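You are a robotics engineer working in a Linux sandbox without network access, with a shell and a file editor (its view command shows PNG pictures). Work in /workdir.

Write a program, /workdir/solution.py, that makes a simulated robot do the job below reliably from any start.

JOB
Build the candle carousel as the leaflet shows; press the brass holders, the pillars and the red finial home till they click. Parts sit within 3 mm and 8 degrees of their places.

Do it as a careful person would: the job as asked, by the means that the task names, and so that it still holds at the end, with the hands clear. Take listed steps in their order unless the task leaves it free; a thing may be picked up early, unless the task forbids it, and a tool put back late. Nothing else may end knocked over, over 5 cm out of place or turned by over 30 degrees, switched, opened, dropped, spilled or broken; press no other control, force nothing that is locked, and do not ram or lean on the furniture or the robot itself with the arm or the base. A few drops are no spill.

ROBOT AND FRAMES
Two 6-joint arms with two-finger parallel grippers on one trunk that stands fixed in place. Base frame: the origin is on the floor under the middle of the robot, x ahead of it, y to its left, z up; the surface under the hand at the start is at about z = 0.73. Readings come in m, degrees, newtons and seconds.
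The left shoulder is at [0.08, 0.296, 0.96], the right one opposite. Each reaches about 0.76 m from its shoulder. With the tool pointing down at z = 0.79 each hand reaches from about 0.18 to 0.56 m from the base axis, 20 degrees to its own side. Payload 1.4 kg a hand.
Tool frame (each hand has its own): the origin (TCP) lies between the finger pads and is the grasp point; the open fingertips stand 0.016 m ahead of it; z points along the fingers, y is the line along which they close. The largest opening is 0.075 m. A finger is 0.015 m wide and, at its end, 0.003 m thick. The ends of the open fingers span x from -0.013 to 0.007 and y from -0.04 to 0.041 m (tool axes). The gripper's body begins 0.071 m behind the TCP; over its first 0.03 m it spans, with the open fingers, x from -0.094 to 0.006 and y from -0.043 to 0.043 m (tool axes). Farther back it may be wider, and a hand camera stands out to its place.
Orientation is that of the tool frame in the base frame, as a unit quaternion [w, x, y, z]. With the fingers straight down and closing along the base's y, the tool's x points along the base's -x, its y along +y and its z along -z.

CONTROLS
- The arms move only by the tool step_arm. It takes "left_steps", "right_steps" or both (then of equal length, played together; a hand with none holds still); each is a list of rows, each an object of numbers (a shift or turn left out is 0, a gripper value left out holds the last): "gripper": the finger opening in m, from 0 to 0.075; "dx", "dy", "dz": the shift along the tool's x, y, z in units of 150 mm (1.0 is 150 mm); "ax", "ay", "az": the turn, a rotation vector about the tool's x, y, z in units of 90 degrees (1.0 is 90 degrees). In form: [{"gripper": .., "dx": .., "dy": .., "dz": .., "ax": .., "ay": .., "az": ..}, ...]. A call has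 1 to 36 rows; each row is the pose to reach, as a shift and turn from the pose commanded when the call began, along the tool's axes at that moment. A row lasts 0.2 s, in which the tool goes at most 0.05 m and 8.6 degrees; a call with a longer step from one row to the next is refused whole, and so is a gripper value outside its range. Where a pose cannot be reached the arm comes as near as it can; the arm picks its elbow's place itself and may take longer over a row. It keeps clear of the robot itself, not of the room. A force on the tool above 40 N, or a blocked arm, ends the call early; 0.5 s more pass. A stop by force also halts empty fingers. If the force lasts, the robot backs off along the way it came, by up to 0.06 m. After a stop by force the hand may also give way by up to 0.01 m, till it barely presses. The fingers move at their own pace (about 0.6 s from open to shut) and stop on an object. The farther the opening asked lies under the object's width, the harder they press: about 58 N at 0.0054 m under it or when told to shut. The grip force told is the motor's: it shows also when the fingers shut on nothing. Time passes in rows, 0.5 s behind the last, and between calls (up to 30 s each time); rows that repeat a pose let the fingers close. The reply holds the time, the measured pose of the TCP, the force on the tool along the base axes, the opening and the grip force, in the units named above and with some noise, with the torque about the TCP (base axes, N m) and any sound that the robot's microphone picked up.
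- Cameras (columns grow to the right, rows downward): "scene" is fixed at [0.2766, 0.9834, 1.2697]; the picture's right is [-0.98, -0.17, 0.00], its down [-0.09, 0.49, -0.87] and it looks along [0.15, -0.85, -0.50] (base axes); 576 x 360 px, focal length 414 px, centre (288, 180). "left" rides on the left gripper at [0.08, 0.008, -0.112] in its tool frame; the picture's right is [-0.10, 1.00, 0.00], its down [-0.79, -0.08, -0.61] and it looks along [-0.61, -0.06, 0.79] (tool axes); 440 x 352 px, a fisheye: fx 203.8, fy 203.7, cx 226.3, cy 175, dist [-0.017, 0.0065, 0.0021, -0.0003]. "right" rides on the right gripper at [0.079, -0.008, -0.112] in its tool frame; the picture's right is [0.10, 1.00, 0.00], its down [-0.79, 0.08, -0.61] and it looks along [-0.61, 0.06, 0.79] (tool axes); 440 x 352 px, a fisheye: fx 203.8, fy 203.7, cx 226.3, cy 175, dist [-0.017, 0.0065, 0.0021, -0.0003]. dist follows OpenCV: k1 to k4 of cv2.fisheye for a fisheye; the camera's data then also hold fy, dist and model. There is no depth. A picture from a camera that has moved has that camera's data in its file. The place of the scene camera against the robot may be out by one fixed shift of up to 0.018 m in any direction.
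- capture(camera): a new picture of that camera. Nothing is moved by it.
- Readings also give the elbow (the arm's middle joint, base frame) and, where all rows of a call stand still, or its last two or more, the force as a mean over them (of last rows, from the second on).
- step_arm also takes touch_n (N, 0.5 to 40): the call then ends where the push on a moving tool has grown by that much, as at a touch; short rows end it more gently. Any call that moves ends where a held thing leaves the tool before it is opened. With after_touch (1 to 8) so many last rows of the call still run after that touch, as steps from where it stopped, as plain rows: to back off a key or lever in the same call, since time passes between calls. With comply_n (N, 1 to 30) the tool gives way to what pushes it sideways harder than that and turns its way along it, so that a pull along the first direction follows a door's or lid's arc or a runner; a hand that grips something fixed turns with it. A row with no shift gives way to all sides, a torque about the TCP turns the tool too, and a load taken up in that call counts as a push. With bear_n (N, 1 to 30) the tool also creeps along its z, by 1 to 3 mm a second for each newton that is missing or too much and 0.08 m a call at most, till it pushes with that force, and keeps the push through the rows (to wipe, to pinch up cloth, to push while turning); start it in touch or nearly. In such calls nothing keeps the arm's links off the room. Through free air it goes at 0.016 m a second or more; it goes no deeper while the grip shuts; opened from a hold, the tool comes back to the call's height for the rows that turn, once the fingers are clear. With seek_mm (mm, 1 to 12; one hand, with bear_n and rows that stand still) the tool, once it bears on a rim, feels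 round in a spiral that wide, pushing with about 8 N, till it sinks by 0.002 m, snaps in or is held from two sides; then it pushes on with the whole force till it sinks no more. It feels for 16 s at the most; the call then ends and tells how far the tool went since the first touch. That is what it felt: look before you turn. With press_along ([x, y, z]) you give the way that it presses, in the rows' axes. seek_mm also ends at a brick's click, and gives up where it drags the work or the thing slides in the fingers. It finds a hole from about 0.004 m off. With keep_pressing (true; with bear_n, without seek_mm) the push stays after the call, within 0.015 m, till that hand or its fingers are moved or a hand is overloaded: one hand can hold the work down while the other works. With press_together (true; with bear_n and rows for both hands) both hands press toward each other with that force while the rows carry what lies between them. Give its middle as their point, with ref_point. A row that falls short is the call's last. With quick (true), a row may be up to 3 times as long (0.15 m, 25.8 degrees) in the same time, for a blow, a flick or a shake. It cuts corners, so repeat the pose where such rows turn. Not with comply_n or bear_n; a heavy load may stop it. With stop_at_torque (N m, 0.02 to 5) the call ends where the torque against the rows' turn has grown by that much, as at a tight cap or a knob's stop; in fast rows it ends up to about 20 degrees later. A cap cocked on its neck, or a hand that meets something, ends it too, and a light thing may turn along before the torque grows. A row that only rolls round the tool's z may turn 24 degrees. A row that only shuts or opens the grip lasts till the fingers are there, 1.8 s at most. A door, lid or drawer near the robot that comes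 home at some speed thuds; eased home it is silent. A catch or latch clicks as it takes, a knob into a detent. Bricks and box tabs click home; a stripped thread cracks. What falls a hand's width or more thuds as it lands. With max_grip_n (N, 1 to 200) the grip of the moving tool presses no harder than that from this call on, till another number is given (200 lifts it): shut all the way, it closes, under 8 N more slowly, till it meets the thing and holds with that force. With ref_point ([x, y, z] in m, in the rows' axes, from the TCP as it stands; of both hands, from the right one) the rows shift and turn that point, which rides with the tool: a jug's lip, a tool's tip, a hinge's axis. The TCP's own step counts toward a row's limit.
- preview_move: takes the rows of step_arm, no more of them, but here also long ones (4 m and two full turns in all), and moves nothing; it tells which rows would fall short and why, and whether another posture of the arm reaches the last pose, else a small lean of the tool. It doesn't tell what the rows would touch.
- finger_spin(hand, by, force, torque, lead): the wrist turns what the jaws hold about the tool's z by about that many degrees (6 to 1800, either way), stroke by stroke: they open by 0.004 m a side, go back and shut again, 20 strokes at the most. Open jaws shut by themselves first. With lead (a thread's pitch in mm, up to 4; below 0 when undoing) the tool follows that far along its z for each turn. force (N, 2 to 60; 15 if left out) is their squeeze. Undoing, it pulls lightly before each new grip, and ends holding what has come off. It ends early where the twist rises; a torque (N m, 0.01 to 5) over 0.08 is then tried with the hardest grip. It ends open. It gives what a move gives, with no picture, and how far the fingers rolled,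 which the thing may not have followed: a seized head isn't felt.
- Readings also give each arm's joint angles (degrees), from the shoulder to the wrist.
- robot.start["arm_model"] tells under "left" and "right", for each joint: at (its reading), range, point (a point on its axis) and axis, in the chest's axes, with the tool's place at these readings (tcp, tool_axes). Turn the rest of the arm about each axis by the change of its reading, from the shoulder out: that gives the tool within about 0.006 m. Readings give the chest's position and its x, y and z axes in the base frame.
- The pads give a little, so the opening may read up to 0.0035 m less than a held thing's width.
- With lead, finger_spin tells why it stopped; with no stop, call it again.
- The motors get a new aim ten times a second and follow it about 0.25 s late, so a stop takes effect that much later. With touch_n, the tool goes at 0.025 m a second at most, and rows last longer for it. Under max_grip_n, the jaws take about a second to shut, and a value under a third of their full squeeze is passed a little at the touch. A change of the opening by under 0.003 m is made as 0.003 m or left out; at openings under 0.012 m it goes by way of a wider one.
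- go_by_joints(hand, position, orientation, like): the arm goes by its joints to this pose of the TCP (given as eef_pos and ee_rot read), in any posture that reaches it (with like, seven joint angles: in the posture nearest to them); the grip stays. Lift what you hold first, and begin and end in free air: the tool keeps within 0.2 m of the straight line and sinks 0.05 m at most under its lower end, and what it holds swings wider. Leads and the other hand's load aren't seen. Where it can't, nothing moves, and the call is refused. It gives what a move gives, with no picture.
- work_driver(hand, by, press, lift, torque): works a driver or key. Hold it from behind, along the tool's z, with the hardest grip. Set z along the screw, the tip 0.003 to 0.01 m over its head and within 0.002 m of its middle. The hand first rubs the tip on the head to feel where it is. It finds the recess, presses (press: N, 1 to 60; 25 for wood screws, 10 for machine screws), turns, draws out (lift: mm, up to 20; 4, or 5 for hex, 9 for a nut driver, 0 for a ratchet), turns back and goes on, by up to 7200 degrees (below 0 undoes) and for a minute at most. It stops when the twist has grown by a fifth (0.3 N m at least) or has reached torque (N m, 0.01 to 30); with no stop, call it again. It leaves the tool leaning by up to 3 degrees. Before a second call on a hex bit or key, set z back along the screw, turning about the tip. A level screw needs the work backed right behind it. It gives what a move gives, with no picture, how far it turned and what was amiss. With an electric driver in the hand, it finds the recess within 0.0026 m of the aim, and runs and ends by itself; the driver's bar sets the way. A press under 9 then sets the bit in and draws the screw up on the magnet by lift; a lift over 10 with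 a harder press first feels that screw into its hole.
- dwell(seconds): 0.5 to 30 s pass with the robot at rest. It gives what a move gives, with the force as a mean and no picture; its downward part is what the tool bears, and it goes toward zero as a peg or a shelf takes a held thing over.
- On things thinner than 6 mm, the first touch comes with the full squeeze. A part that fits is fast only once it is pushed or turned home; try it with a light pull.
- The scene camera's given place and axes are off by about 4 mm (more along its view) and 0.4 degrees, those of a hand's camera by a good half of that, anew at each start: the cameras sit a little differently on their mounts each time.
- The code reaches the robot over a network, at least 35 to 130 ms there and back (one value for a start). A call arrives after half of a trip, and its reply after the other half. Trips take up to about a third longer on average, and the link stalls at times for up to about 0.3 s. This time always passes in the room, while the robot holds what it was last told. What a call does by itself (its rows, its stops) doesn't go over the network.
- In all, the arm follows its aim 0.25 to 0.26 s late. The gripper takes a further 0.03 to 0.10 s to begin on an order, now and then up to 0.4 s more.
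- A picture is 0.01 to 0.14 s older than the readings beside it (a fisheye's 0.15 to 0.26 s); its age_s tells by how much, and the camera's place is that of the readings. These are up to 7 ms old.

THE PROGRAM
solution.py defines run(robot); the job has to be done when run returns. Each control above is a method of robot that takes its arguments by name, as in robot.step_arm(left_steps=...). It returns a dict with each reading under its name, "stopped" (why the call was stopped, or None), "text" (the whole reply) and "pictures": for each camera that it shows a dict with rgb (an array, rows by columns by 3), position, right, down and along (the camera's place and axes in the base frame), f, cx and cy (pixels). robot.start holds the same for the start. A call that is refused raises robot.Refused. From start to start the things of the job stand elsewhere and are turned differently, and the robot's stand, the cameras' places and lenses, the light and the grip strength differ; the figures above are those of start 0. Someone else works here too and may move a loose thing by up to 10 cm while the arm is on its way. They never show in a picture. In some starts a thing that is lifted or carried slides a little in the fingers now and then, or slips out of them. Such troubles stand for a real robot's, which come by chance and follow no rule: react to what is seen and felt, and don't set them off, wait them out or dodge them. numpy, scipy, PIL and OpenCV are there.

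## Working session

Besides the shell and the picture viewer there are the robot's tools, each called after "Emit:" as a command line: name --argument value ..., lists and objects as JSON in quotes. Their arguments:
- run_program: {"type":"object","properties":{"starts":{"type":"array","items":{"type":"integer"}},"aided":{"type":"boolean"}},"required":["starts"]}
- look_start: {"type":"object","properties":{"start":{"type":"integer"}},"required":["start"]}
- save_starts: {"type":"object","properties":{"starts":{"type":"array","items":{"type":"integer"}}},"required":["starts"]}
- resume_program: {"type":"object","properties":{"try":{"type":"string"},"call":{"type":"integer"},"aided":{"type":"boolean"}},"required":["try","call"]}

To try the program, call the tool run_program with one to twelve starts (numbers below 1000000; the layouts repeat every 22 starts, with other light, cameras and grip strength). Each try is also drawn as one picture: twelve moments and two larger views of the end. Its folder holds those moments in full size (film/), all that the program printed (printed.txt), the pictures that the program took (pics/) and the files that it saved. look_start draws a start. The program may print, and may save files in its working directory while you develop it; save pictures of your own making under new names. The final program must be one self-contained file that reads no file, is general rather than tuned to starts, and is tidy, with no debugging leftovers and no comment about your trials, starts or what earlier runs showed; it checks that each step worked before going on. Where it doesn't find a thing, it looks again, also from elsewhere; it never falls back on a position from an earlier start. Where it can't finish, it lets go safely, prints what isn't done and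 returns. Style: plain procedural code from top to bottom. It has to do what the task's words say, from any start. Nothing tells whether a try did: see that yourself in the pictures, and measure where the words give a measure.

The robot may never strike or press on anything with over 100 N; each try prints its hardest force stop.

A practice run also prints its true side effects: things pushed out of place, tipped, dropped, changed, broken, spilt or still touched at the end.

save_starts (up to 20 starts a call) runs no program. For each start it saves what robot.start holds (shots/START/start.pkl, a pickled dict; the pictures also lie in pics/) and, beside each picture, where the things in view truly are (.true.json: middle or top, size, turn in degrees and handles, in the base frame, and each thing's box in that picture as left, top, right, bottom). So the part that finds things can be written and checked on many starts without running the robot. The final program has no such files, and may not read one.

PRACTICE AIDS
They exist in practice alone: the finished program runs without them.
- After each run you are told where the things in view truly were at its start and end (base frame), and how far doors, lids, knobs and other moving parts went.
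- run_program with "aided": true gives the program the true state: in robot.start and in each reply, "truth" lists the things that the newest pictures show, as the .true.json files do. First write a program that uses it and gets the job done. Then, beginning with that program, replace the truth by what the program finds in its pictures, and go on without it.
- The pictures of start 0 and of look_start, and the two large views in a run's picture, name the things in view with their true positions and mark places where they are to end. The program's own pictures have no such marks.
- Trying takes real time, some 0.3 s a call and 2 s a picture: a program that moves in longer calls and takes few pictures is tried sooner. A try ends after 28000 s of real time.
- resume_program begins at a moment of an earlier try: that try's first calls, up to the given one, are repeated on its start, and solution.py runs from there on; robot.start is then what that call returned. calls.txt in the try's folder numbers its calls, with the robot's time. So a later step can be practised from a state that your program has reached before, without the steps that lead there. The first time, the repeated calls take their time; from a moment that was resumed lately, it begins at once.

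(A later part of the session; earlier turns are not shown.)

```bash
cd /workdir && cat src/30_vision* src/40_space*
```

```text
# ---------------------------------------------------------------- cameras

VISIBLE = ('seen', 'thin', 'backdrop')


def project(view, X, T=None):
    T = view['T'] if T is None else T
    Y = (X - T[:3, 3]) @ T[:3, :3]
    r = np.hypot(Y[..., 0], Y[..., 1]) + 1e-12
    t = np.arctan2(r, Y[..., 2])
    return Y[..., :2] * (t * np.polyval(view['lens'], t * t) / r)[..., None] * view['f'] + view['centre']


def rays(view, uv):
    xy = (np.asarray(uv, float) - view['centre']) / view['f']
    t = d = norm(xy) + 1e-12
    for _ in range(5):
        t = d / np.polyval(view['lens'], t * t)
    return np.concatenate([xy * (np.sin(t) / d)[..., None], np.cos(t)[..., None]], -1) @ view['T'][:3, :3].T


def lookup(image, uv):
    flat = uv.reshape(len(uv), -1, 2).astype(np.float32)
    return cv2.remap(image, flat, None, cv2.INTER_LINEAR, borderMode=cv2.BORDER_REPLICATE).reshape(uv.shape[:-1] + image.shape[2:])


def develop(picture):
    """A view: the picture with its lens, its log colours and the mask of its usable pixels."""
    image = np.ascontiguousarray(picture['rgb'][..., :3]).astype(np.float32)
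    log = np.log(cv2.GaussianBlur(image, (0, 0), .6) + 10)
    y, x = np.mgrid[:image.shape[0], :image.shape[1]]
    mask = (np.hypot(x - picture['cx'], y - picture['cy']) < 206) & (x > 4) & (x < image.shape[1] - 5) & (y > 4) & (y < 223)
    return dict(image=image, colours=np.dstack([log[..., 0] - log[..., 1], log[..., 1] - log[..., 2], log.mean(2)]),
                mask=mask.astype(np.uint8), f=np.array([picture['f'], picture['fy']]), centre=np.array([picture['cx'], picture['cy']]),
                lens=np.r_[picture['dist'][::-1], 1])


def hide(view, X, border):
    """Takes the hull of the points X out of the view's mask."""
    X = X[(X - view['T'][:3, 3]) @ view['T'][:3, 2] > .005]
    if len(X):
        hull = cv2.convexHull(project(view, X).round().astype(np.int32))
        cv2.fillConvexPoly(view['mask'], hull, 0)
        cv2.polylines(view['mask'], [hull], True, 0, 2 * border - 1)


# ---------------------------------------------------------------- the model's edges in a picture

def hit(body, eye, D):
    """Distance along the unit rays D at which they enter the body."""
    T, t = body['T'], np.full(len(D), np.inf)
    m = apply(T, body['middle']) - eye
    near = np.nonzero(m @ m - np.maximum(D @ m, 0) ** 2 < body['reach'] ** 2)[0]
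    if not len(near):
        return t
    e, d = (eye - T[:3, 3]) @ T[:3, :3], D[near] @ T[:3, :3]
    with np.errstate(all='ignore'):
        if 'size' in body:
            t0, t1 = (body['middle'] - body['size'] / 2 - e) / d, (body['middle'] + body['size'] / 2 - e) / d
            enter = np.minimum(t0, t1).max(1)
            t[near] = np.where((enter < np.maximum(t0, t1).min(1)) & (enter > 0), enter, np.inf)
            return t
        if 'corners' in body:
            s, C = -e[2] / d[:, 2], body['corners']
            inward = np.cross(UP, np.roll(C, -1, 0) - C)
            t[near] = np.where((s > 0) & ((e + s[:, None] * d) @ inward.T > (C * inward).sum(1)).all(1), s, np.inf)
            return t
        r0, z0 = body['profile'][:-1].T
        dr, dz = np.diff(body['profile'], axis=0).T
        dx, dy, dw = d.T[:, :, None]
        flat = np.abs(dz) < 1e-6
        k = dr / np.where(flat, 1, dz)
        q = r0 + k * (e[2] - z0)
        A, B, C = dx * dx + dy * dy - (k * dw) ** 2, e[0] * dx + e[1] * dy - q * k * dw, e[0] ** 2 + e[1] ** 2 - q * q
        s = np.where(flat, (z0 - e[2]) / dw, (-B - np.sign(dz) * np.sqrt(B * B - A * C)) / A)
        f = np.where(flat, (np.hypot(e[0] + s * dx, e[1] + s * dy) - r0) / dr, (e[2] + s * dw - z0) / dz)
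        t[near] = np.where((f >= 0) & (f <= 1) & (s > 0), s, np.inf).min(1)
    return t


def cast(scene, eye, D):
    t = np.stack([hit(body, eye, D) for body in scene])
    return t.min(0), np.where(np.isfinite(t.min(0)), t.argmin(0), -1)


def edge_rows(X, tangent, outward, kind):
    return np.column_stack([X, np.broadcast_to(tangent, X.shape), np.broadcast_to(outward, X.shape), np.broadcast_to(kind, len(X))])


def fractions(length, step, least=1):
    n = max(least, int(length / step))
    return (np.arange(n)[:, None] + .5) / n


def ring(radius, step):
    a = 2 * np.pi * fractions(2 * np.pi * radius, step, 10)[:, 0]
    return np.stack([np.cos(a), np.sin(a), 0 * a], 1), np.stack([-np.sin(a), np.cos(a), 0 * a], 1)


def block_outline(body, e, step):
    rows, axis, half = [np.zeros((0, 10))], np.eye(3), body['size'] / 2
    for i, j, k in ((0, 1, 2), (1, 2, 0), (2, 0, 1)):
        for a, b in ((1, 1), (1, -1), (-1, 1), (-1, -1)):
            p = body['middle'] + a * half[j] * axis[j] + b * half[k] * axis[k]
            faces = int(a * (e - p)[j] > 0) + int(b * (e - p)[k] > 0)
            if faces:
                along = 2 * fractions(2 * half[i], step * (2 if half[i] > .15 else 1)) - 1
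                rows.append(edge_rows(p + along * half[i] * axis[i], axis[i], a * axis[j] + b * axis[k], faces - 1))
    return rows


def lathe_outline(body, e, step):
    rows, P = [np.zeros((0, 10))], body['profile']
    d = np.diff(P, axis=0)
    N = unit(np.stack([d[:, 1], -d[:, 0]], 1))
    for i, (r, z) in enumerate(P[:-1]):
        if i and r > 0:
            U, tangent = ring(r, step)
            sight = np.stack([U @ e - r, np.full(len(U), e[2] - z)], 1)
            before, after, m = sight @ N[i - 1] > 0, sight @ N[i] > 0, N[i - 1] + N[i]
            rim = (before != after) & (d[i - 1, 0] * d[i, 1] > d[i - 1, 1] * d[i, 0])
            keep = rim | (before & after & (N[i - 1] @ N[i] < .5))
            rows.append(edge_rows(r * U + z * UP, tangent, m[0] * U + m[1] * UP, 1 - rim)[keep])
        if N[i, 0] > 1e-3 and norm(d[i]) > step / 2:
            cosine = (r - N[i, 1] * (e[2] - z) / N[i, 0]) / (np.hypot(e[0], e[1]) + 1e-9)
            S = P[i] + fractions(norm(d[i]), step) * d[i]
            for side in (-1, 1) if abs(cosine) < 1 else ():
                a = np.arctan2(e[1], e[0]) + side * np.arccos(cosine)
                U = np.array([np.cos(a), np.sin(a), 0])
                rows.append(edge_rows(S[:, :1] * U + S[:, 1:] * UP, unit(d[i, 0] * U + d[i, 1] * UP), N[i, 0] * U + N[i, 1] * UP, 0))
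    return rows


def plate_outline(body, e, step):
    C = body['corners']
    return [edge_rows(a + d * fractions(norm(d), 2 * step), unit(d), np.cross(d, UP), 0) for a, d in zip(C[:-1], np.diff(C, axis=0))]


def outline(body, eye, step):
    """Rows of place, tangent, outward direction and kind (0 silhouette, 1 crease, 2 hole) along a body's edges."""
    T = body['T']
    e = (eye - T[:3, 3]) @ T[:3, :3]
    rows = (block_outline if 'size' in body else lathe_outline if 'profile' in body else plate_outline)(body, e, step)
    for x, y, z, r in body['holes']:
        if (e[2] > z) == (z > 0):
            U, tangent = ring(r, min(step, .002))
            rows.append(edge_rows(r * U + [x, y, z], tangent, U, 2))
    rows = np.vstack(rows)
    return np.column_stack([apply(T, rows[:, :3]), rows[:, 3:6] @ T[:3, :3].T, rows[:, 6:9] @ T[:3, :3].T, rows[:, 9]])


def edges(view, scene, chosen, pixels=3.):
    """The visible edge points of the chosen bodies, with the colour step expected across each."""
    eye, rows = view['T'][:3, 3], []
    for i in chosen:
        found = outline(scene[i], eye, pixels * max(norm(apply(scene[i]['T'], scene[i]['middle']) - eye), .1) / view['f'][0])
        rows.append(np.column_stack([found, np.full(len(found), i)]))
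    rows = np.vstack(rows)
    u, v = np.clip(project(view, rows[:, :3]).round().astype(int), 0, np.array(view['mask'].shape[::-1]) - 1).T
    rows = rows[view['mask'][v, u] > 0]
    X, kind, body = rows[:, :3], rows[:, 9], rows[:, 10].astype(int)
    side = unit(np.cross(X - eye, rows[:, 3:6]))
    side *= np.where((side * rows[:, 6:9]).sum(1) < 0, -1, 1)[:, None]
    t, behind = cast(scene, eye, unit(unit(X - eye) + side * (kind == 0)[:, None] * .3 / view['f'][0]))
    colours = np.array([MATERIALS[b['colour']][:3] for b in scene] + [MATERIALS['room'][:3]], float)
    want = colours[behind] - colours[body]
    want[kind == 1], want[kind == 2] = 0, (0, 0, 2)
    keep = t > norm(X - eye) - .001
    return dict(X=X[keep], side=side[keep], want=want[keep], body=body[keep], kind=kind[keep])


def geometry(view, edge):
    """Each edge point's pixel, its normal in the picture, and the shift along that normal for a shift of the point."""
    X = edge['X']
    uv = project(view, X)
    J = (project(view, X[:, None] + 1e-5 * np.eye(3)) - uv[:, None]) / 1e-5
    normal = unit(np.einsum('ni,nij->nj', np.cross(edge['side'], unit(X - view['T'][:3, 3])), J)[:, ::-1] * [1, -1])
    gain = np.einsum('nij,nj->ni', J, normal)
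    sign = np.sign((gain * edge['side']).sum(1))[:, None]
    return uv, normal * sign, gain * sign


def likeness(step, want):
    """How much a colour step looks like the expected one, from 0 to 1."""
    want, step = want * [1, 1, .35], step * [1, 1, .5]
    size, plain = norm(want), .6 * norm(step)
    s = np.where(size > .2, np.maximum((step * want).sum(-1) / (size + 1e-6), .35 * plain), plain)
    return s * s / (s * s + .07 ** 2 + (.15 * size) ** 2)


def search(view, edge, sigma):
    """For each edge point: the offset in pixels of the picture's best edge along the normal, its quality, and the gain."""
    if not len(edge['X']):
        return np.zeros(0), np.zeros(0), np.zeros((0, 3))
    uv, normal, gain = geometry(view, edge)
    n = 2 * int(np.ceil(2.5 * sigma) + 3)
    d = np.arange(-n, n + 1) / 2
    P, beside = uv[:, None] + d[:, None] * normal[:, None], .8 * (normal[:, ::-1] * [1, -1])[:, None]
    F = (lookup(view['colours'], P + beside) + lookup(view['colours'], P - beside)) / 2
    C = lookup(view['image'], P + beside) + lookup(view['image'], P - beside) + lookup(view['image'], P)
    G = norm(C[:, 4:] - C[:, :-4] + C[:, 3:-1] - C[:, 1:-3])
    peak = np.pad((G[:, 1:-1] >= G[:, :-2]) & (G[:, 1:-1] > G[:, 2:]), ((0, 0), (1, 1)))
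    quality = likeness(F[:, 4:] - F[:, :-4], edge['want'][:, None]) * peak * (lookup(view['mask'], P[:, 2:-2]) > 0)
    k = np.clip((quality * np.exp(-.5 * (d[2:-2] / sigma) ** 2)).argmax(1), 1, len(d) - 6)
    i = np.arange(len(k))
    a, b, c = G[i, k - 1], G[i, k], G[i, k + 1]
    return d[k + 2] + .5 * np.clip(.5 * (a - c) / (a - 2 * b + c - 1e-6), -.5, .5), quality[i, k], gain


def twist(gain, X, T):
    return np.hstack([gain, np.cross(X - T[:3, 3], gain)])


def solve(J, d, quality, sigma, prior, offset):
    """The robust step x that explains the edge offsets d = J x, and its covariance; the estimate is `offset` from its prior."""
    x = np.zeros(len(prior))
    for _ in range(4):
        w = quality / (1 + ((d - J @ x) / (.4 * sigma)) ** 2) / sigma ** 2
        cov = np.linalg.inv(J.T @ (w[:, None] * J) + prior)
        x = cov @ (J.T @ (w * d) - prior @ offset)
    return x, cov


def scatter(pairs, cov, pivot=None):
    """Tries many moves drawn from cov, of the camera or else of the edges about a pivot; returns the best."""
    cases, root = [], np.linalg.cholesky(cov)
    for view, edge in pairs:
        use = RNG.permutation(np.nonzero(norm(edge['want'] * [1, 1, .35]) > .2)[0])[:300]
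        if len(use):
            uv, normal, _ = geometry(view, edge)
            X, T = edge['X'][use], view['T'] if pivot is None else pivot
            flow = np.stack([project(view, X + 1e-5 * (x[:3] + np.cross(x[3:], X - T[:3, 3]))) - uv[use] for x in np.eye(6)]) / 1e-5
            cases.append((view, uv[use], normal[use], edge['want'][use], root.T @ flow.reshape(6, -1) * (-1 if pivot is None else 1)))
    z = np.vstack([np.zeros(6), RNG.standard_normal((2000, 6))])
    for gap, shrink in ((4, .35), (3, .18), (2, .08), (1.5, 0)) if cases else ():
        scores = []
        for view, uv, normal, want, flow in cases:
            F, P = cv2.GaussianBlur(view['colours'], (0, 0), gap / 2), uv + (z @ flow).reshape(len(z), -1, 2)
            scores.append(np.where(lookup(view['mask'], P) > 0, likeness(lookup(F, P + gap * normal) - lookup(F, P - gap * normal), want), .3))
        best = z[np.argsort(.002 * (z * z).sum(1) - np.hstack(scores).mean(1))[:16]]
        z = np.vstack([best, np.repeat(best, 25, 0) + shrink * RNG.standard_normal((400, 6))])
    return root @ z[0]


def locate(view, cov, base_cov):
    """Refines the camera's pose against the kit and what is built, and with it the pose of the loose base."""
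    start, base = view['T'], where('base')
    prior = np.linalg.inv(np.block([[cov, np.zeros((6, 6))], [np.zeros((6, 6)), base_cov]]))
    scene = bodies(VISIBLE)
    chosen = [i for i, b in enumerate(scene) if b['role'] != 'backdrop' and 'kit' in b['names']]
    if np.trace(cov[3:, 3:]) > np.radians(.5) ** 2:
        view['T'] = moved(start, scatter([(view, edges(view, scene, chosen, 4))], 2 * cov))
    for sigma in (3, 1.5, 1):
        edge = edges(view, scene, chosen)
        d, quality, gain = search(view, edge, sigma)
        on_base = np.array(['base' in b['names'] for b in scene])[edge['body'], None]
        J = np.hstack([-twist(gain, edge['X'], view['T']), twist(gain, edge['X'], where('base')) * on_base])
        x, left = solve(J, d, quality, sigma, prior, np.r_[change(start, view['T']), change(base, where('base'))])
        view['T'] = moved(view['T'], x[:6])
        put('base', moved(where('base'), x[6:]))
        scene = bodies(VISIBLE)
    view['cov'], view['fit'] = left[:6, :6], np.sum(quality * (np.abs(d - J @ x) < 1)) / (len(d) + 20)


def refine(free, views, start):
    """Fits the poses of things and cameras to the edges in the views, with priors about their poses `start`."""
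    cameras = {view['hand']: view for view in views if view['hand'] in free}
    prior, first = np.linalg.inv(block_diag(*free.values())), next(iter(free))
    for sigma in (2.5, 1.5, 1, 1):
        scene, now = bodies(VISIBLE), {key: cameras[key]['T'] if key in cameras else where(key) for key in free}
        chosen, rows = [i for i, b in enumerate(scene) if set(b['names']) & set(free)], []
        for view in views:
            edge = edges(view, scene, chosen, 2)
            d, quality, gain = search(view, edge, sigma)
            rides = [np.array([key in b['names'] for b in scene])[edge['body']] - 1. * (key == view['hand']) for key in free]
            own = np.array([b['names'][0] == first for b in scene])[edge['body']] & (edge['kind'] != 1)
            rows.append((d, quality * np.where(edge['kind'] == 1, .3, 1), own, np.hstack([twist(gain, edge['X'], now[key]) * r[:, None] for key, r in zip(free, rides)])))
        d, quality, own, J = [np.concatenate(a) for a in zip(*rows)]
        offset = [change(start[key] if key in cameras else now[key] @ inv(WORLD[key]['T']) @ start[key], now[key]) for key in free]
        x, _ = solve(J, d, quality, sigma, prior, np.concatenate(offset))
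        for key, step in sorted(zip(free, x.reshape(-1, 6)), key=lambda item: -len(family(item[0]))):
            if key in cameras:
                cameras[key]['T'] = moved(now[key], step)
                follow(key, cameras[key])
            else:
                put(key, moved(now[key], step))
    return np.sum((quality * (np.abs(d - J @ x) < 1))[own]) / (own.sum() + 3)


def fit(free, views, wide=False):
    """Refines the poses of things together; `free` tells the covariance of each, and may also name the hand of a fresh view.
    The first thing may be searched for more widely. Returns the share of its edges that were found."""
    start = {key: WORLD[key]['T'] for key in free if key in WORLD} | {view['hand']: view['T'] for view in views}
    if wide:
        first, scene, results = next(iter(free)), bodies(VISIBLE), []
        T, chosen = where(first), [i for i, b in enumerate(scene) if first in b['names']]
        jump = scatter([(view, edges(view, scene, chosen, 2)) for view in views], free[first], T)
        for x, bonus in ((0 * jump, .02), (jump, 0)):
            put(first, moved(T, x))
            share = refine({first: free[first]}, views, start)
            results.append((share + bonus, share, where(first)))
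        _, share, T = max(results, key=lambda result: result[0])
        put(first, T)
        if len(free) == 1:
            return share
    return refine(free, views, start)


# ---------------------------------------------------------------- room to move

# height along the tool, x of the finger's far edge and its thickness (mm)
FINGER = [(14.5, -6, 3), (10, -10.5, 4.5), (4, -14, 6), (-3, -19.5, 7.2), (-11, -25, 9.4), (-20, -31, 12), (-31, -41, 16), (-45, -55, 20), (-59, -94, 24)]
WRIST = np.array([(x, y, -81, 12) for x in (-84, -62, -42, -22, 0) for y in (-34, -12, 12, 34)] + [(-44, 0, z, 33) for z in (-110, -135, -160, -185)]
                 + [(-88, 0, -166, 35), (89, 0, -124, 26)] + [(x, 0, -126, 11) for x in (-5, 10, 25, 40, 55)]) / 1000
TRUNK = [block('room', (400, 850, 76), (-45, 0, 775)), lathe('room', disc(50, 0, 700), (0, 0, 850))]
TRUNK += [lathe('room', disc(40, 0, 130), (60, y, 850)) for y in (-300, 300)]


def hand_balls(opening):
    """Rows of x, y, z, radius that fill the hand, in the tool's frame."""
    finger = [(x, side * (opening * 500 + thick / 2), z, thick / 2) for z, far, thick in FINGER for side in (-1, 1)
              for x in np.linspace(far + thick / 2, 7 - thick / 2, 4 + (z < -50))]
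    return np.vstack([np.array(finger) / 1000, WRIST])


def load_balls(kind):
    """Balls that fill a part, in its own frame."""
    balls = []
    for body in SHAPES[kind]:
        if 'size' in body:
            balls += [(0, y, .005, .012) for y in np.linspace(-.07, .07, 9)]
        for r, low, high in body.get('solids', ()):
            if r > .016:
                t = (high - low) / 2
                balls += [(x, y, low + t, t) for x, y, _ in ring(r - t, .015)[0] * (r - t)]
            else:
                balls += [(0, 0, z, r) for z in low + (high - low) * fractions(high - low, max(r, .008))[:, 0]]
    return np.array(balls)


def arm_balls(hand, Q, balls):
    """The centres and radii of the balls of hand and arm at the joint angles Q."""
    frames = chain(hand, Q)
    joints = [T[..., None, :3, 3] for T in frames]
    links = [joints[a] + (joints[a + 1] - joints[a]) * np.linspace(start, 1, n)[:, None] for a, start, n in ((1, .4, 4), (2, .15, 7))]
    centres = np.concatenate([apply(frames[-1], balls[:, :3])] + links, -2)
    return centres, np.r_[balls[:, 3], np.full(11, .04)]


def distance(body, X):
    Y = (X - body['T'][:3, 3]) @ body['T'][:3, :3]
    if 'size' in body:
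        d = np.abs(Y - body['middle']) - body['size'] / 2
        return norm(np.maximum(d, 0)) + np.minimum(d.max(-1), 0)
    r, low, high = np.array(body['solids']).T
    a, b = np.hypot(Y[:, 0], Y[:, 1])[:, None] - r, np.abs(Y[:, 2:] - (low + high) / 2) - (high - low) / 2
    return (np.hypot(np.maximum(a, 0), np.maximum(b, 0)) + np.minimum(np.maximum(a, b), 0)).min(1)


def gaps(hand, Q, balls, scene, allowance, cap):
    if not len(Q):
        return np.zeros(0)
    X, radius = arm_balls(hand, Q, balls)
    radius = radius + allowance * np.r_[np.clip(norm(balls[:, :3]) / .1 - .2, 0, 1), np.ones(11)]
    n, gap = len(radius), np.full(X.shape[0] * X.shape[1], cap)
    X, radius = X.reshape(-1, 3), np.tile(radius, len(Q))
    squares, lowest = (X * X).sum(1), X[:, 2] - radius - cap
    for body in scene:
        middle = apply(body['T'], body['middle'])
        top = middle[2] + (np.abs(body['T'][2, :3]) @ body['size'] / 2 if 'size' in body else body['reach'])
        near = np.nonzero((squares - 2 * X @ middle + middle @ middle < (body['reach'] + radius + cap) ** 2) & (lowest < top))[0]
        if len(near):
            gap[near] = np.minimum(gap[near], distance(body, X[near]) - radius[near])
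    return gap.reshape(-1, n).min(1)


def trunk(hand):
    return [dict(body, T=pose(ARM[hand]['error'][6:9]) @ body['T']) for body in TRUNK]


def room(hand, Q, balls, scene, allowance=0., cap=.05):
    """The least gap, up to cap, between arm and scene at each of the joint angles Q; balls far from the fingertips count as larger.
    The robot keeps its own distance from its trunk, and does so by its readings."""
    found = []
    for part in np.array_split(Q, len(Q) // 1000 + 1):
        gap, near = gaps(hand, part, balls, scene, allowance, cap), forward(hand, part)[:, 0, 3] < .35
        read = part[near] - ARM[hand]['true'] + ARM[hand]['q']
        gap[near] = np.minimum(gap[near], gaps(hand, read, balls, trunk(hand), 0, cap + .01) - .01)
        found.append(gap)
    return np.concatenate(found)


def arm_bodies(hand, q, opening):
    """An arm at the joint angles q, as an obstacle for the other."""
    T, wide = forward(hand, q), opening * 1000
    X, radius = arm_balls(hand, q, WRIST)
    found = [dict(lathe('room', disc(1000 * r + 10, -1000 * r - 10, 1000 * r + 10)), T=pose(x)) for x, r in zip(X, radius) if r > .02]
    boxes = [((120, max(wide + 66, 100), 60), (-.043, 0, -.1)), ((62, wide + 44, 60), (-.019, 0, -.04)), ((110, 36, 36), (.03, 0, -.144))]
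    return found + [dict(block('room', size), T=T @ pose(at)) for size, at in boxes]


def obstacles(hand, without=(), other_arm=True):
    """All that this hand may run into."""
    scene = bodies(('seen', 'backdrop', 'solid'), (hand,) + tuple(without)) + trunk(hand)
    other = ARM[OTHER[hand]]
    return scene + (arm_bodies(OTHER[hand], other['true'], other['opening']) if other_arm else [])


def own_balls(hand):
    """The balls of the hand as it is, with what it carries."""
    balls = [hand_balls(ARM[hand]['opening'])]
    for name, thing in WORLD.items():
        if thing['parent'] == hand:
            load = load_balls(thing['kind'])
            balls.append(np.column_stack([apply(thing['T'], load[:, :3]), load[:, 3]]))
    return np.vstack(balls)


def travel(a, b):
    """Roughly how far the hand goes between two sets of joint angles."""
    return norm((a - b) * [.5, .5, .4, .25, .18, .12])


def between(a, b, step):
    return np.linspace(a, b, int(np.ceil(travel(a, b) / step)) + 1)[1:] if travel(a, b) > 1e-9 else b[None]


def route(hand, goal, margin, attempts):
    """Waypoints of a free path from the arm's place to the joint angles `goal`, or None. Tries a straight path, raised ones, then random ones."""
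    start, balls, scene = ARM[hand]['true'], own_balls(hand), obstacles(hand)
    ends = room(hand, np.array([start, goal]), balls, scene)
    if ends[1] < .004:
        return None

    def free(a, b):
        Q = between(a, b, .012)
        need = np.minimum(ends[0] - .003 + .15 * travel(Q, start), ends[1] - .003 + .15 * travel(Q, goal))
        good = room(hand, Q, balls, scene) >= np.minimum(need, margin)
        return Q[:len(Q) if good.all() else good.argmin()], good.all()

    def shortened(path):
        short = [start]
        while len(path) > 1:
            path = path[next(i for i in range(len(path) - 1, 0, -1) if i == 1 or free(path[0], path[i])[1]):]
            short.append(path[0])
        return short[1:]

    if free(start, goal)[1]:
        return [goal]
    for lift in (.03, .06, .1, .15):
        for back in (0, .6):
            path = [start, *inverse(hand, pose(lift * np.array([-back, 0, 1])) @ forward(hand, np.array([start, goal]))), goal]
            if leeway(np.array(path[1:3])).min() > 2 and all(free(a, b)[1] for a, b in zip(path[:-1], path[1:])):
                return shortened(path)
    trees = [[[start]], [[goal]]]
    for attempt in range(attempts):
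        target = start + (goal - start) * RNG.random() + RNG.standard_normal(6) * min(.12 + .004 * attempt, .5) - [0, .2, .05, 0, 0, 0]
        target, tips = np.clip(target, LOW, HIGH), {}
        for side in (attempt % 2, 1 - attempt % 2):
            branch = min(trees[side], key=lambda path: travel(path[-1], target))
            Q, reached = free(branch[-1], target)
            if not len(Q):
                break
            target, tips[side] = Q[-1], branch + [Q[-1]]
            trees[side].append(tips[side])
        if len(tips) == 2 and reached:
            return shortened(tips[0] + tips[1][-2::-1])
    return None
```

```bash
cd /workdir && cat src/50_arm* src/60_watch* src/70_find*
```

```text
# ---------------------------------------------------------------- what the arms read, and where they truly are

WIDE = .075
BACKLASH = np.radians([.35, 0, 0, 0, 0, 0])
DRIFT = spread(1.1, .25)
STIFFNESS = np.array([80, 80, 80, 10, 10, 10])
JOINT = np.eye(6)
MOUNT = {'left': pose((.0795, .0077, -.1121), turn(np.radians([-28.45, -31.36, 91.76]))),
         'right': pose((.0795, -.0077, -.1121), turn(np.radians([-30.58, -27.72, 81.08])))}
# the outline of a fingertip as its camera sees it (mm, y from the finger's inner face)
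TIP = np.array([(-31.1, 0, -21.4), (-21.1, 0, -5.4), (-14.2, 0, 3.7), (-8.2, .4, 13.7), (4.8, .8, 18.6), (4.8, 3.8, 16.7),
                (4.8, 5.4, 7.7), (4.8, 7.2, -3.3), (4.8, 11.2, -17.3)]) / 1000


def read_joints(reply, hand):
    """The joint readings, sharpened by the finer reading of the tool's pose."""
    a, s = np.radians(reply[hand + '_joint angles']), -SIDE[hand]
    q = np.array([s * a[0], a[1], a[3], a[4], s * (a[5] - np.pi / 2), s * a[6]])
    read = pose(reply[hand + '_eef_pos'] + ARM[hand]['error'][6:9], Rotation.from_quat(np.roll(reply[hand + '_ee_rot'], -1)).as_matrix())
    weight = np.repeat([1e4, 1.2e3], 3)
    J = np.vstack([jacobian(hand, q, read[:3, 3]) * weight[:, None], np.eye(6) / 6e-4])
    return q + np.linalg.lstsq(J, np.r_[change(forward(hand, q), read) * weight, np.zeros(6)], rcond=None)[0]


def wake(robot):
    """An arm's error has 20 terms: 6 joint offsets, the shoulder's shift (3) and lean (2), 3 for sag and 6 local ones."""
    WORLD.clear()
    TRIED.clear()
    for hand in SIDE:
        sizes = np.r_[np.radians([2, 1.2, 1.2, 2.5, 2.5, 2.5]), .014, .014, .005, .008, .008, .04, .03, .1, np.sqrt(np.diag(DRIFT))]
        arm = ARM[hand] = dict(error=np.zeros(20), cov=np.diag(sizes ** 2), slack=np.zeros(6), mount=MOUNT[hand], mount_cov=spread(2.5, .001),
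                               lag=np.radians([.43, .53, 1.09, 1.29, 1.1, .91]), sag=np.radians([0, -.26, -.19, -.07, 0, 0]), still=True)
        arm['q'] = arm['aim'] = read_joints(robot.start, hand)
    note(robot.start)
    resume(robot)


def error_gain(hand, q, point):
    """How the pose of a point that rides on the tool depends on the terms of the arm's error."""
    T, J, eye = forward(hand, q), jacobian(hand, q, point), np.eye(3)
    sag = J * jacobian(hand, q, apply(T, (-.03, 0, -.12)))[2]
    lean = np.vstack([np.cross(eye, point - shoulder(hand)).T, eye])
    local = np.vstack([np.cross(eye, point - T[:3, 3]).T, eye])
    return np.hstack([J, np.eye(6, 3), lean[:, :2], sag[:, 1:4], np.eye(6, 3), local])


def reckon(hand):
    arm = ARM[hand]
    q = arm['q'] + arm['slack'] + arm['error'][:6]
    T = forward(hand, q)
    arm['T'] = moved(T, error_gain(hand, q, T[:3, 3])[:, 9:] @ arm['error'][9:])
    arm['true'] = inverse(hand, arm['T'])


def note(reply):
    """Takes in a reply. What is known of an arm's local error fades as the arm moves on."""
    SOUNDS.extend(line for line in reply['text'].splitlines() if line.startswith('heard'))
    for hand, arm in ARM.items():
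        q = read_joints(reply, hand)
        keep = np.exp(-max(travel(q, arm['q']) - .0005, 0) / .2)
        fade = np.r_[np.ones(14), np.full(6, keep)]
        arm['error'], arm['cov'] = arm['error'] * fade, arm['cov'] * np.outer(fade, fade)
        arm['cov'][14:, 14:] += (1 - keep ** 2) * DRIFT
        arm['slack'] = np.clip(arm['slack'] - (q - arm['q']), -BACKLASH / 2, BACKLASH / 2)
        arm.update(q=q, opening=reply[hand + '_opening'], force=np.array(reply[hand + '_wrist_force']), angles=list(reply[hand + '_joint angles']))
        reckon(hand)
    return reply


def follow(hand, view):
    """Sets the hand to where its fresh view was taken from."""
    ARM[hand]['error'][14:] += change(where(hand), view['T'] @ inv(ARM[hand]['mount']))
    reckon(hand)


def learn(hand, H, expected, view):
    """Updates the arm's error from a camera pose that was expected and then measured."""
    arm = ARM[hand]
    S = H @ arm['cov'] @ H.T
    gain = arm['cov'] @ H.T @ np.linalg.inv(S)
    arm['error'] = arm['error'] + gain @ change(expected, view['T'])
    arm['cov'] = arm['cov'] - gain @ (S - view['cov']) @ gain.T
    reckon(hand)
    follow(hand, view)


def calibrate(hand, view):
    """Finds the camera's place on its hand from the outline of the empty fingers."""
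    arm, rows = ARM[hand], []
    for side in (-1, 1):
        P = (TIP + [0, arm['opening'] / 2, 0]) * [1, side, 1]
        rows += [np.r_[a + f * (b - a), (a - b) * side] for a, b in zip(P[:-1], P[1:]) for f in (.125, .375, .625, .875)]
    X, tangent = np.split(np.array(rows), 2, 1)
    bare = dict(view, T=arm['mount'])
    for sigma in (4, 2, 1):
        edge = dict(X=X, side=unit(np.cross(X - bare['T'][:3, 3], tangent)), want=np.tile([0, 0, 1.2], (len(X), 1)))
        d, quality, gain = search(bare, edge, sigma)
        x, cov = solve(-twist(gain, X, bare['T']), d, quality, sigma, np.linalg.inv(arm['mount_cov']), change(arm['mount'], bare['T']))
        bare['T'] = moved(bare['T'], x)
    arm['mount'], arm['mount_cov'] = bare['T'], cov + spread(.4, .001)


def hide_hand(view, hand, border):
    T, half = where(hand), ARM[hand]['opening'] / 2
    for side in (-1, 1):
        levels = [[(x, side * (half + y / 1000), z / 1000) for x in (far / 1000, .007) for y in (0, thick)] for z, far, thick in [(16, -4, 3)] + FINGER + [(-75, -94, 26)]]
        for a, b in zip(levels[:-1], levels[1:]):
            hide(view, apply(T, a + b), border)


def hide_arm(view, hand):
    X, radius = arm_balls(hand, ARM[hand]['true'], WRIST)
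    for x, r in zip(X, radius):
        across = np.linalg.svd((x - view['T'][:3, 3])[None])[2][1:]
        if norm(x - view['T'][:3, 3]) > 1.5 * r:
            hide(view, x + (r + .004) * ring(1, 1)[0][:, :2] @ across, 2)


def hide_trunk(view, hand):
    height, width = view['mask'].shape
    y, x = np.mgrid[2:height:4, 2:width:4]
    index = cast(trunk(hand), view['T'][:3, 3], rays(view, np.column_stack([x.ravel(), y.ravel()])))[1]
    view['mask'][cv2.resize(cv2.dilate(np.uint8(index >= 0).reshape(x.shape), np.ones((3, 3))), (width, height)) > 0] = 0


def shoot(robot, hand, bare=False):
    """A picture from where the hand is believed to be, with the robot masked out."""
    if not ARM[hand]['still'] or not ARM[OTHER[hand]]['still']:
        note(robot.dwell(seconds=.5))
        for arm in ARM.values():
            arm['still'] = True
    view = develop(robot.capture(camera=hand)['pictures'][hand])
    if bare:
        calibrate(hand, view)
    view['T'], view['hand'] = where(hand) @ ARM[hand]['mount'], hand
    hide_hand(view, hand, 2)
    hide_hand(view, OTHER[hand], 1)
    hide_arm(view, OTHER[hand])
    hide_trunk(view, hand)
    return view


def place_view(hand, view, touched=False):
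    """Locates a view's camera against the kit; this also corrects the arm's error. After a touch, arm and base may have given way."""
    arm, expected = ARM[hand], view['T']
    H = error_gain(hand, arm['true'], expected[:3, 3])
    arm['cov'][14:, 14:] += spread(2, .5) if touched else spread(.3, .08)
    base = where('base')
    locate(view, H @ arm['cov'] @ H.T, spread((2, 2, .01), (.01, .01, 1)) if touched else spread((.1, .1, .01), (.01, .01, .05)))
    if view['fit'] > .25:
        learn(hand, H, expected, view)
    else:
        view['T'], view['cov'] = expected, H @ arm['cov'] @ H.T
        put('base', base)
    return view


def look(robot, hand, bare=False, touched=False):
    return place_view(hand, shoot(robot, hand, bare), touched)


# ---------------------------------------------------------------- moving

def rows(hand, Q, opening=None):
    steps = inv(forward(hand, ARM[hand]['aim'])) @ forward(hand, Q)
    turns = rotvec(steps[:, :3, :3])
    for i in range(1, len(turns)):
        turns[i] = min(turns[i], turns[i] - 2 * np.pi * unit(turns[i]), key=lambda v: norm(v - turns[i - 1]))
    values = np.hstack([steps[:, :3, 3] / .15, turns / (np.pi / 2)])
    grip = {} if opening is None else {'gripper': float(opening)}
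    return {hand + '_steps': [dict(zip(('dx', 'dy', 'dz', 'ax', 'ay', 'az'), row), **grip) for row in values.tolist()]}


def allowed(robot, hand, Q):
    """Whether the robot would let the arm follow these true joint angles."""
    Q = Q[np.unique(np.linspace(0, len(Q) - 1, 30).round().astype(int))] - (ARM[hand]['true'] - ARM[hand]['q'])
    try:
        text = robot.preview_move(**rows(hand, np.clip(Q, LOW, HIGH)))['text']
        if 'fall short' in text or leeway(Q[-1]) <= 0: say('   preview', D(Q[-1]).round(), len(Q), text[:200])  #D
        return leeway(Q[-1]) > 0 and 'fall short' not in text
    except robot.Refused:
        return False


def resume(robot):
    """Sets the aims of both arms to where they are; at the start and after a stop they are not known."""
    for hand, arm in ARM.items():
        arm['aim'], arm['still'] = arm['q'], False
        T = forward(hand, arm['aim'])
        try:
            reply = note(robot.go_by_joints(hand=hand, position=(T[:3, 3] - arm['error'][6:9]).tolist(), like=arm['angles'],
                                            orientation=np.roll(Rotation.from_matrix(T[:3, :3]).as_quat(), 1).tolist()))
            heard(hand, reply)  #D
        except robot.Refused as refusal:
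            say('resume refused', refusal)  #D
            continue
        if reply['stopped']:
            arm['aim'] = arm['q']


def command(robot, hand, Q, opening=None, **options):
    """Sends rows of motor aims; tells whether all of them ran."""
    arm, Q = ARM[hand], np.clip(Q, LOW, HIGH)
    steps = inv(forward(hand, np.vstack([arm['aim'], Q[:-1]]))) @ forward(hand, Q)
    counts = np.maximum(norm(steps[:, :3, 3]) / .13, norm(rotvec(steps[:, :3, :3])) / .41).astype(int) + 1
    Q = np.vstack([np.linspace(a, b, n + 1)[1:] for a, b, n in zip([arm['aim'], *Q], Q, counts)])
    while True:
        turned = norm(rotvec((inv(forward(hand, arm['aim'])) @ forward(hand, Q[:36]))[:, :3, :3]))
        count = max(np.cumprod(turned < 2.3).sum(), 1)
        before = dict(arm)  #D
        try:
            reply = note(robot.step_arm(**rows(hand, Q[:count], opening), quick=True, **options))
        except robot.Refused as refusal:
            say('   REFUSED', refusal)  #D
            return False
        record(hand, before, Q[:count], reply)  #D
        arm['aim'], arm['still'], Q = Q[count - 1], False, Q[count:]
        heard(hand, reply)  #D
        if reply['stopped'] or 'out of reach' in reply['text']:
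            resume(robot)
            if 'left the tool' in reply['text'] and opening is None:
                grip(robot, hand, 0)
            return False
        if not len(Q):
            return True


def friction(hand, q):
    """By how much each joint trails its aim. At the shoulder this grows with the weight that it bears."""
    weight = np.sin(np.cumsum(q[..., 1:4], -1) - [0, .24, 0]) @ np.radians([1, .61, .2])
    return ARM[hand]['lag'] + np.abs(weight)[..., None] * JOINT[1]


def drive(robot, hand, Q, opening=None):
    """Follows true joint angles row by row. Each aim leads by the joint's friction, which is learned from long moves."""
    arm, ways = ARM[hand], [np.zeros(6)]
    Q = np.asarray(Q) - (arm['true'] - arm['q'] - arm['slack'])
    for step in np.diff(np.vstack([arm['q'] + arm['slack'], Q]), axis=0):
        ways.append(np.clip(ways[-1] + step / np.radians(.08), -1, 1))
    ways = np.array(ways[1:])
    Q = Q + ways * BACKLASH / 2
    if not command(robot, hand, Q + ways * friction(hand, Q) + arm['sag'], opening):
        return False
    if travel(Q[0], Q[-1]) > .08:
        short = .06 * np.clip(Q[-1] - arm['q'], -.007, .007) * (np.abs(ways[-4:].sum(0)) == 4)
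        arm['lag'], arm['sag'] = arm['lag'] + short * ways[-1], arm['sag'] + short * (arm['sag'] != 0)
    return True


def ease(Q, step=.035):
    """Rows along the waypoints Q that start and end gently."""
    s = np.r_[0, np.cumsum(np.maximum(travel(Q[1:], Q[:-1]), np.abs(np.diff(Q, axis=0)).sum(1) * .12) + 1e-9)]
    f = np.linspace(0, 1, int(np.ceil(1.4 * s[-1] / step)) + 3)[1:]
    f = f - .8 * np.sin(2 * np.pi * f) / (2 * np.pi)
    return np.stack([np.interp(f * s[-1], s, column) for column in Q.T], 1)


def go(robot, hand, T, opening=None):
    """Takes the hand to a pose along a free path, if it can a plain one; tells whether there was one."""
    goal = inverse(hand, T)
    for margin, attempts in ((.03, 0), (.02, 0), (.03, 120), (.045, 120), (.018, 200), (.01, 200)) if leeway(goal) > -1 else ():
        path = route(hand, goal, margin, attempts)
        Q = path and ease(np.array([ARM[hand]['true']] + path))
        if path and allowed(robot, hand, Q):
            return drive(robot, hand, Q, opening)
    say('no way for', hand, T[:3, 3], 'leeway %.0f' % leeway(goal), 'gaps', room(hand, np.array([ARM[hand]['true'], goal]), own_balls(hand), obstacles(hand)) * 1000)  #D
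    return False


def straight(hand, T0, T1, n):
    x = change(T0, T1)
    return inverse(hand, np.array([moved(T0, f * x) for f in np.linspace(0, 1, n + 1)[1:]]))


def glide(robot, hand, T, step=.008, opening=None):
    """Moves the hand along a straight line."""
    Q = straight(hand, where(hand), T, 10)
    return drive(robot, hand, ease(np.vstack([ARM[hand]['true'], Q]), step), opening)


def grip(robot, hand, opening, force=200):
    arm = ARM[hand]
    return command(robot, hand, [arm['q'] + arm['sag']] * (5 if force > 50 else 9), opening, max_grip_n=force)


def nudge(robot, hand, dq):
    """A small step of some joints. For the smallest steps, a short pulse frees the joint from its friction for a moment."""
    arm, way = ARM[hand], np.sign(dq)
    gain, onset, soft = np.array([.53, .55, .5, .45, .5, .5]), np.radians([.19, .06, 0, -.08, .05, 0]), np.radians([.12, .1, .2, .2, .24, .2])
    dq, lag = dq + (arm['slack'] + way * BACKLASH / 2) * np.abs(way), friction(hand, arm['true'])
    small = np.abs(dq) < np.radians([.5, .4, 0, .6, .6, 0])
    pulse = way * (1.5 * lag + onset + soft * np.log(np.expm1(np.abs(dq * small) / gain / soft) + .01)) + .7 * arm['sag'] * np.abs(way)
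    rest, lead = arm['q'] + arm['sag'], dq + way * lag
    command(robot, hand, [rest, rest + np.where(small, pulse, lead), rest + np.where(small, dq, lead)])


def settle(robot, hand, points, targets, tolerance, tries):
    """Nudges points of the tool to their targets until they are within the tolerance along x, y and z.
    Each nudge uses those joints that promise the least miss."""
    for _ in range(tries):
        at = apply(where(hand), points).reshape(-1, 3)
        miss = (targets - at) / tolerance
        if norm(miss).max() < 1:
            return
        J, options = np.array([jacobian(hand, ARM[hand]['true'], x) for x in at]), []
        J, miss = np.vstack([*J[:, :3] / tolerance[:, None], J[0, 3:] / np.radians(3)]), np.r_[miss.ravel(), 0, 0, 0]
        for used in itertools.product((0, 1), repeat=6):
            dq = np.linalg.lstsq(J * used, miss, rcond=None)[0] * used
            doubt = np.minimum(np.radians([.06, .14, .3, .08, .05, .15]) + .2 * np.abs(dq), np.radians([.15, .2, .3, .25, .2, .15]) + .05 * np.abs(dq))
            options.append((norm(J @ dq - miss) ** 2 + .5 * np.sum((J * doubt * used) ** 2) + 1e3 * (not any(used)), dq))
        nudge(robot, hand, min(options, key=lambda option: option[0])[1])


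# ---------------------------------------------------------------- choosing where to look from

def vantages(hand, X, across, ahead, n=2500):
    """Tool poses, best first, from which this hand's camera sees the points X and much of the kit, if it can square to the
    direction `across`. They keep clear of the other arm, also at the joint angles `ahead`."""
    target, mount, other = X.mean(0), ARM[hand]['mount'], OTHER[hand]
    azimuth, rise = bearing(hand, target) + RNG.uniform(-110, 110, n), RNG.uniform(8 if target[2] < MAT + .1 else -5, 60, n)
    reach = RNG.uniform(.13, .33, n)
    sight = (spin(2, np.radians(azimuth)) @ spin(1, np.radians(rise)))[:, :3, 0]
    eye = target - sight * reach[:, None]
    T = pointing(np.zeros(3), azimuth + RNG.uniform(-45, 45, n), 90 - rise - RNG.uniform(-5, 40, n))
    T[:, :3, 3] = eye - T[:, :3, :3] @ mount[:3, 3]
    seen, Q = unit(apply(inv(T @ mount), X)), inverse(hand, T)
    clear = (seen[..., 1] < -.2) | ((np.abs(seen[..., 0]) < .18) & (seen[..., 1] < .05))
    good = (leeway(Q) > 4) & (clear & (seen[..., 2] > .76)).all(1)
    T, Q, eye, sight, reach = T[good], Q[good], eye[good], sight[good], reach[good]
    if not len(T):
        return T
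    scene = obstacles(hand) + [body for q in ahead for body in arm_bodies(other, q, WIDE)]
    load = [name for name in WORLD if WORLD[name]['parent'] == other]
    gap = room(hand, Q, own_balls(hand), scene + [dict(b, T=pose(-.05 * UP) @ b['T']) for b in bodies(('seen', 'solid')) if b['names'][0] in load])
    balls, radius = arm_balls(other, ARM[other]['true'], hand_balls(ARM[other]['opening']))
    scene, in_sight = [b for b in bodies(('seen',)) if b['names'][0] not in load], np.zeros(len(T))
    for x in X:
        D = unit(eye - x)
        blocked = ((balls - x) @ D.T > 0) & (norm(balls - x)[:, None] ** 2 - ((balls - x) @ D.T) ** 2 < (radius[:, None] + .002) ** 2)
        in_sight += ~blocked.any(0) & (cast([b for b in scene if distance(b, x[None])[0] > .001], x, D)[0] > reach)
    marks = unit(apply(inv(T @ mount), apply(where('base'), .108 * ring(1, .5)[0] + .02 * UP)))
    kit = ((marks[..., 1] < .15) & (marks[..., 2] > .62)).mean(1)
    score = in_sight / len(X) * .13 / reach * np.minimum(gap / .03, 1) * (.3 + .7 * kit) * (.15 + np.cross(sight, unit(across * [1, 1, 0]))[:, 2] ** 2)
    score *= np.clip(.6 - sight[:, 2] + (target[2] > MAT + .1), 0, 1)
    order = np.argsort(.08 * travel(Q, ARM[hand]['true']) - score)
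    return T[order[gap[order] > .018]]


def watch(robot, hand, X, across, ahead=()):
    """Takes the hand to a place from which its camera sees the points X."""
    return any(go(robot, hand, T, WIDE) for T in vantages(hand, X, across, ahead)[:5])


# ---------------------------------------------------------------- finding the kit

def in_kit(x, y, z=0):
    return where('kit') @ pose(np.array([x, y, z]) / 1000)


def lay_out(T):
    """Enters the kit as it is packed."""
    WORLD.clear()
    add('kit', T)
    add('base', T, 'kit')
    add('crossbar', in_kit(118, -240, 12), 'kit')
    for i in range(4):
        add(f'candle {i}', in_kit(-145, -170 - 60 * i), 'kit')
    for i in range(2):
        add(f'pillar {i}', in_kit(25, -165 - 65 * i, 3), 'kit')


def guess_kit(view, count):
    """The poses within the robot's reach at which a plan of the kit matches a plan view of the picture best."""
    step, weights, scores, yaws = .005, np.array([1, .7, .25]), [], np.radians([0, -8, 8, -16, 16])
    X = np.dstack(np.meshgrid(np.arange(.07, .98, step), np.arange(-.75, .9, step), MAT + .008, indexing='ij'))
    seen = lookup(view['mask'], project(view, X)).astype(np.float32)
    picture = np.float32(lookup(view['colours'], project(view, X)) * weights * seen[..., None])
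    P = np.dstack(np.meshgrid(np.arange(-46, 47) * step, np.arange(-90, 91) * step, 0, indexing='ij'))
    plan = [b for b in SHAPES['kit'] + SHAPES['base'] if b['role'] != 'solid']
    colours = np.array([MATERIALS[b['colour']][:3] for b in plan] + [MATERIALS['table'][:3]]) * weights
    for yaw in yaws:
        Y = P @ turn(UP * yaw)
        used = np.float32((np.abs(Y[..., :2] + [.02, 0]) < [.195, .43]).all(2))
        model = np.float32(colours[cast(plan, 20 * UP, unit(Y.reshape(-1, 3) - 20 * UP))[1]].reshape(Y.shape) * used[..., None])
        n, both, squares, model_squares, *sums = [cv2.matchTemplate(np.ascontiguousarray(a), np.ascontiguousarray(b), cv2.TM_CCORR) for a, b in
                                                  [(seen, used), (picture, model), ((picture ** 2).sum(2), used), (seen, (model ** 2).sum(2))]
                                                  + [(picture[..., c], used) for c in range(3)] + [(seen, model[..., c]) for c in range(3)]]
        a, b = np.array(sums[:3]), np.array(sums[3:])
        spreads = np.maximum((n * squares - (a * a).sum(0)) * (n * model_squares - (b * b).sum(0)), 1e5)
        scores.append((n * both - (a * b).sum(0)) / np.sqrt(spreads) * np.minimum(n / 5000, 1) - .3 * abs(yaw))
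    score, X, found = np.max(scores, 0), X[46:-46, 90:-90], []
    for _ in range(count):
        i = np.unravel_index(score.argmax(), score.shape)
        found.append(pose((*X[i][:2], MAT)) @ spin(2, yaws[np.argmax(scores, 0)[i]]))
        score[norm(X - X[i]) < .07] = -2
    return found


# bearing from the shoulder, distance, tilt and yaw of poses that overlook the table (left arm; mirrored for the right)
OVERLOOKS = [(-35, .3, 12, -15), (0, .38, 22, 0), (-50, .23, 0, -10), (5, .19, 0, 0), (42, .28, 6, 10)]


def overlook(hand, toward, reach, tilt, yaw):
    point = SHOULDER[hand] + reach * turn(UP * np.radians(SIDE[hand] * toward))[:, 0] + UP * (.05 if tilt > 10 else .025)
    return pointing(point, SIDE[hand] * yaw, tilt)


def park(robot, hand):
    """Takes a hand out of the way, to the farthest side where there is room for it; tells whether it is there."""
    T = np.array([overlook(hand, toward, .2, 0, toward) for toward in (10, 0, -10, -20)])
    T = T[np.argsort(-room(hand, inverse(hand, T), own_balls(hand), obstacles(hand, other_arm=False), cap=.035), kind='stable')[:2]]
    return norm(T[:, :3, 3] - where(hand)[:3, 3]).min() < .02 or any(go(robot, hand, place, WIDE) for place in T)


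def make_room(robot, hand):
    """Parks the other hand, for which this one may have to step back first."""
    if not park(robot, OTHER[hand]) and not any(thing['parent'] == hand for thing in WORLD.values()):
        park(robot, hand)
        park(robot, OTHER[hand])


def look_down(robot, hand, point, swing=0, n=3000):
    """A view from high above on a point of the table."""
    toward, point = bearing(hand, point), np.r_[point[:2], MAT]
    yaw = toward / 2 + SIDE[hand] * swing + RNG.uniform(-40, 40, n)
    places = apply(pose(SHOULDER[hand]) @ spin(2, np.radians(toward + RNG.uniform(-35, 35, n))), RNG.uniform((.16, 0, .025), (.42, 0, .05), (n, 1, 3)))
    T = pointing(places[:, 0], yaw, RNG.uniform(-20, 40, n))
    seen, Q = apply(inv(T @ ARM[hand]['mount']), point[None])[:, 0], inverse(hand, T)
    cost = (angle(seen, np.array([0, -.25, 1])) / 12) ** 2 + norm(seen) / .03 + ((yaw - toward / 2 - SIDE[hand] * swing) / 25) ** 2
    good = np.nonzero(leeway(Q) > 5)[0]
    good = good[np.argsort(cost[good])][:300]
    for i in good[room(hand, Q[good], own_balls(hand), obstacles(hand)) > .025][:4]:
        if go(robot, hand, T[i], WIDE):
            break
    return look(robot, hand, bare=ARM[hand]['opening'] > WIDE - .002)


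def find_kit(robot, hand):
    """Ties an arm to the kit, and enters the kit if it is not known yet; returns the view that did it, or None."""
    known = 'kit' in WORLD
    for place in OVERLOOKS:
        go(robot, hand, overlook(hand, *place), WIDE)
        view = shoot(robot, hand, bare=True)
        expected = view['T']
        for guess in guess_kit(view, 4) + ([where('kit')] if known else []):
            if not known:
                lay_out(guess)
            view['T'] = where('kit') @ inv(guess) @ expected
            for _ in range(2):
                locate(view, spread((12, 12, 7), 2.5), spread(.01, .01))
            say('  kit', hand, guess[:2, 3], 'fit %.2f' % view['fit'])  #D
            if view['fit'] > .45:
                if not known:
                    camera = inv(where('kit')) @ view['T']
                    kit = expected @ inv(camera)
                    lay_out(pose((*kit[:2, 3], MAT)) @ spin(2, rotvec(kit[:3, :3])[2]))
                    view['T'] = where('kit') @ camera
                learn(hand, error_gain(hand, ARM[hand]['true'], expected[:3, 3]), expected, view)
                return view
        if not known:
            WORLD.clear()
    return None
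```

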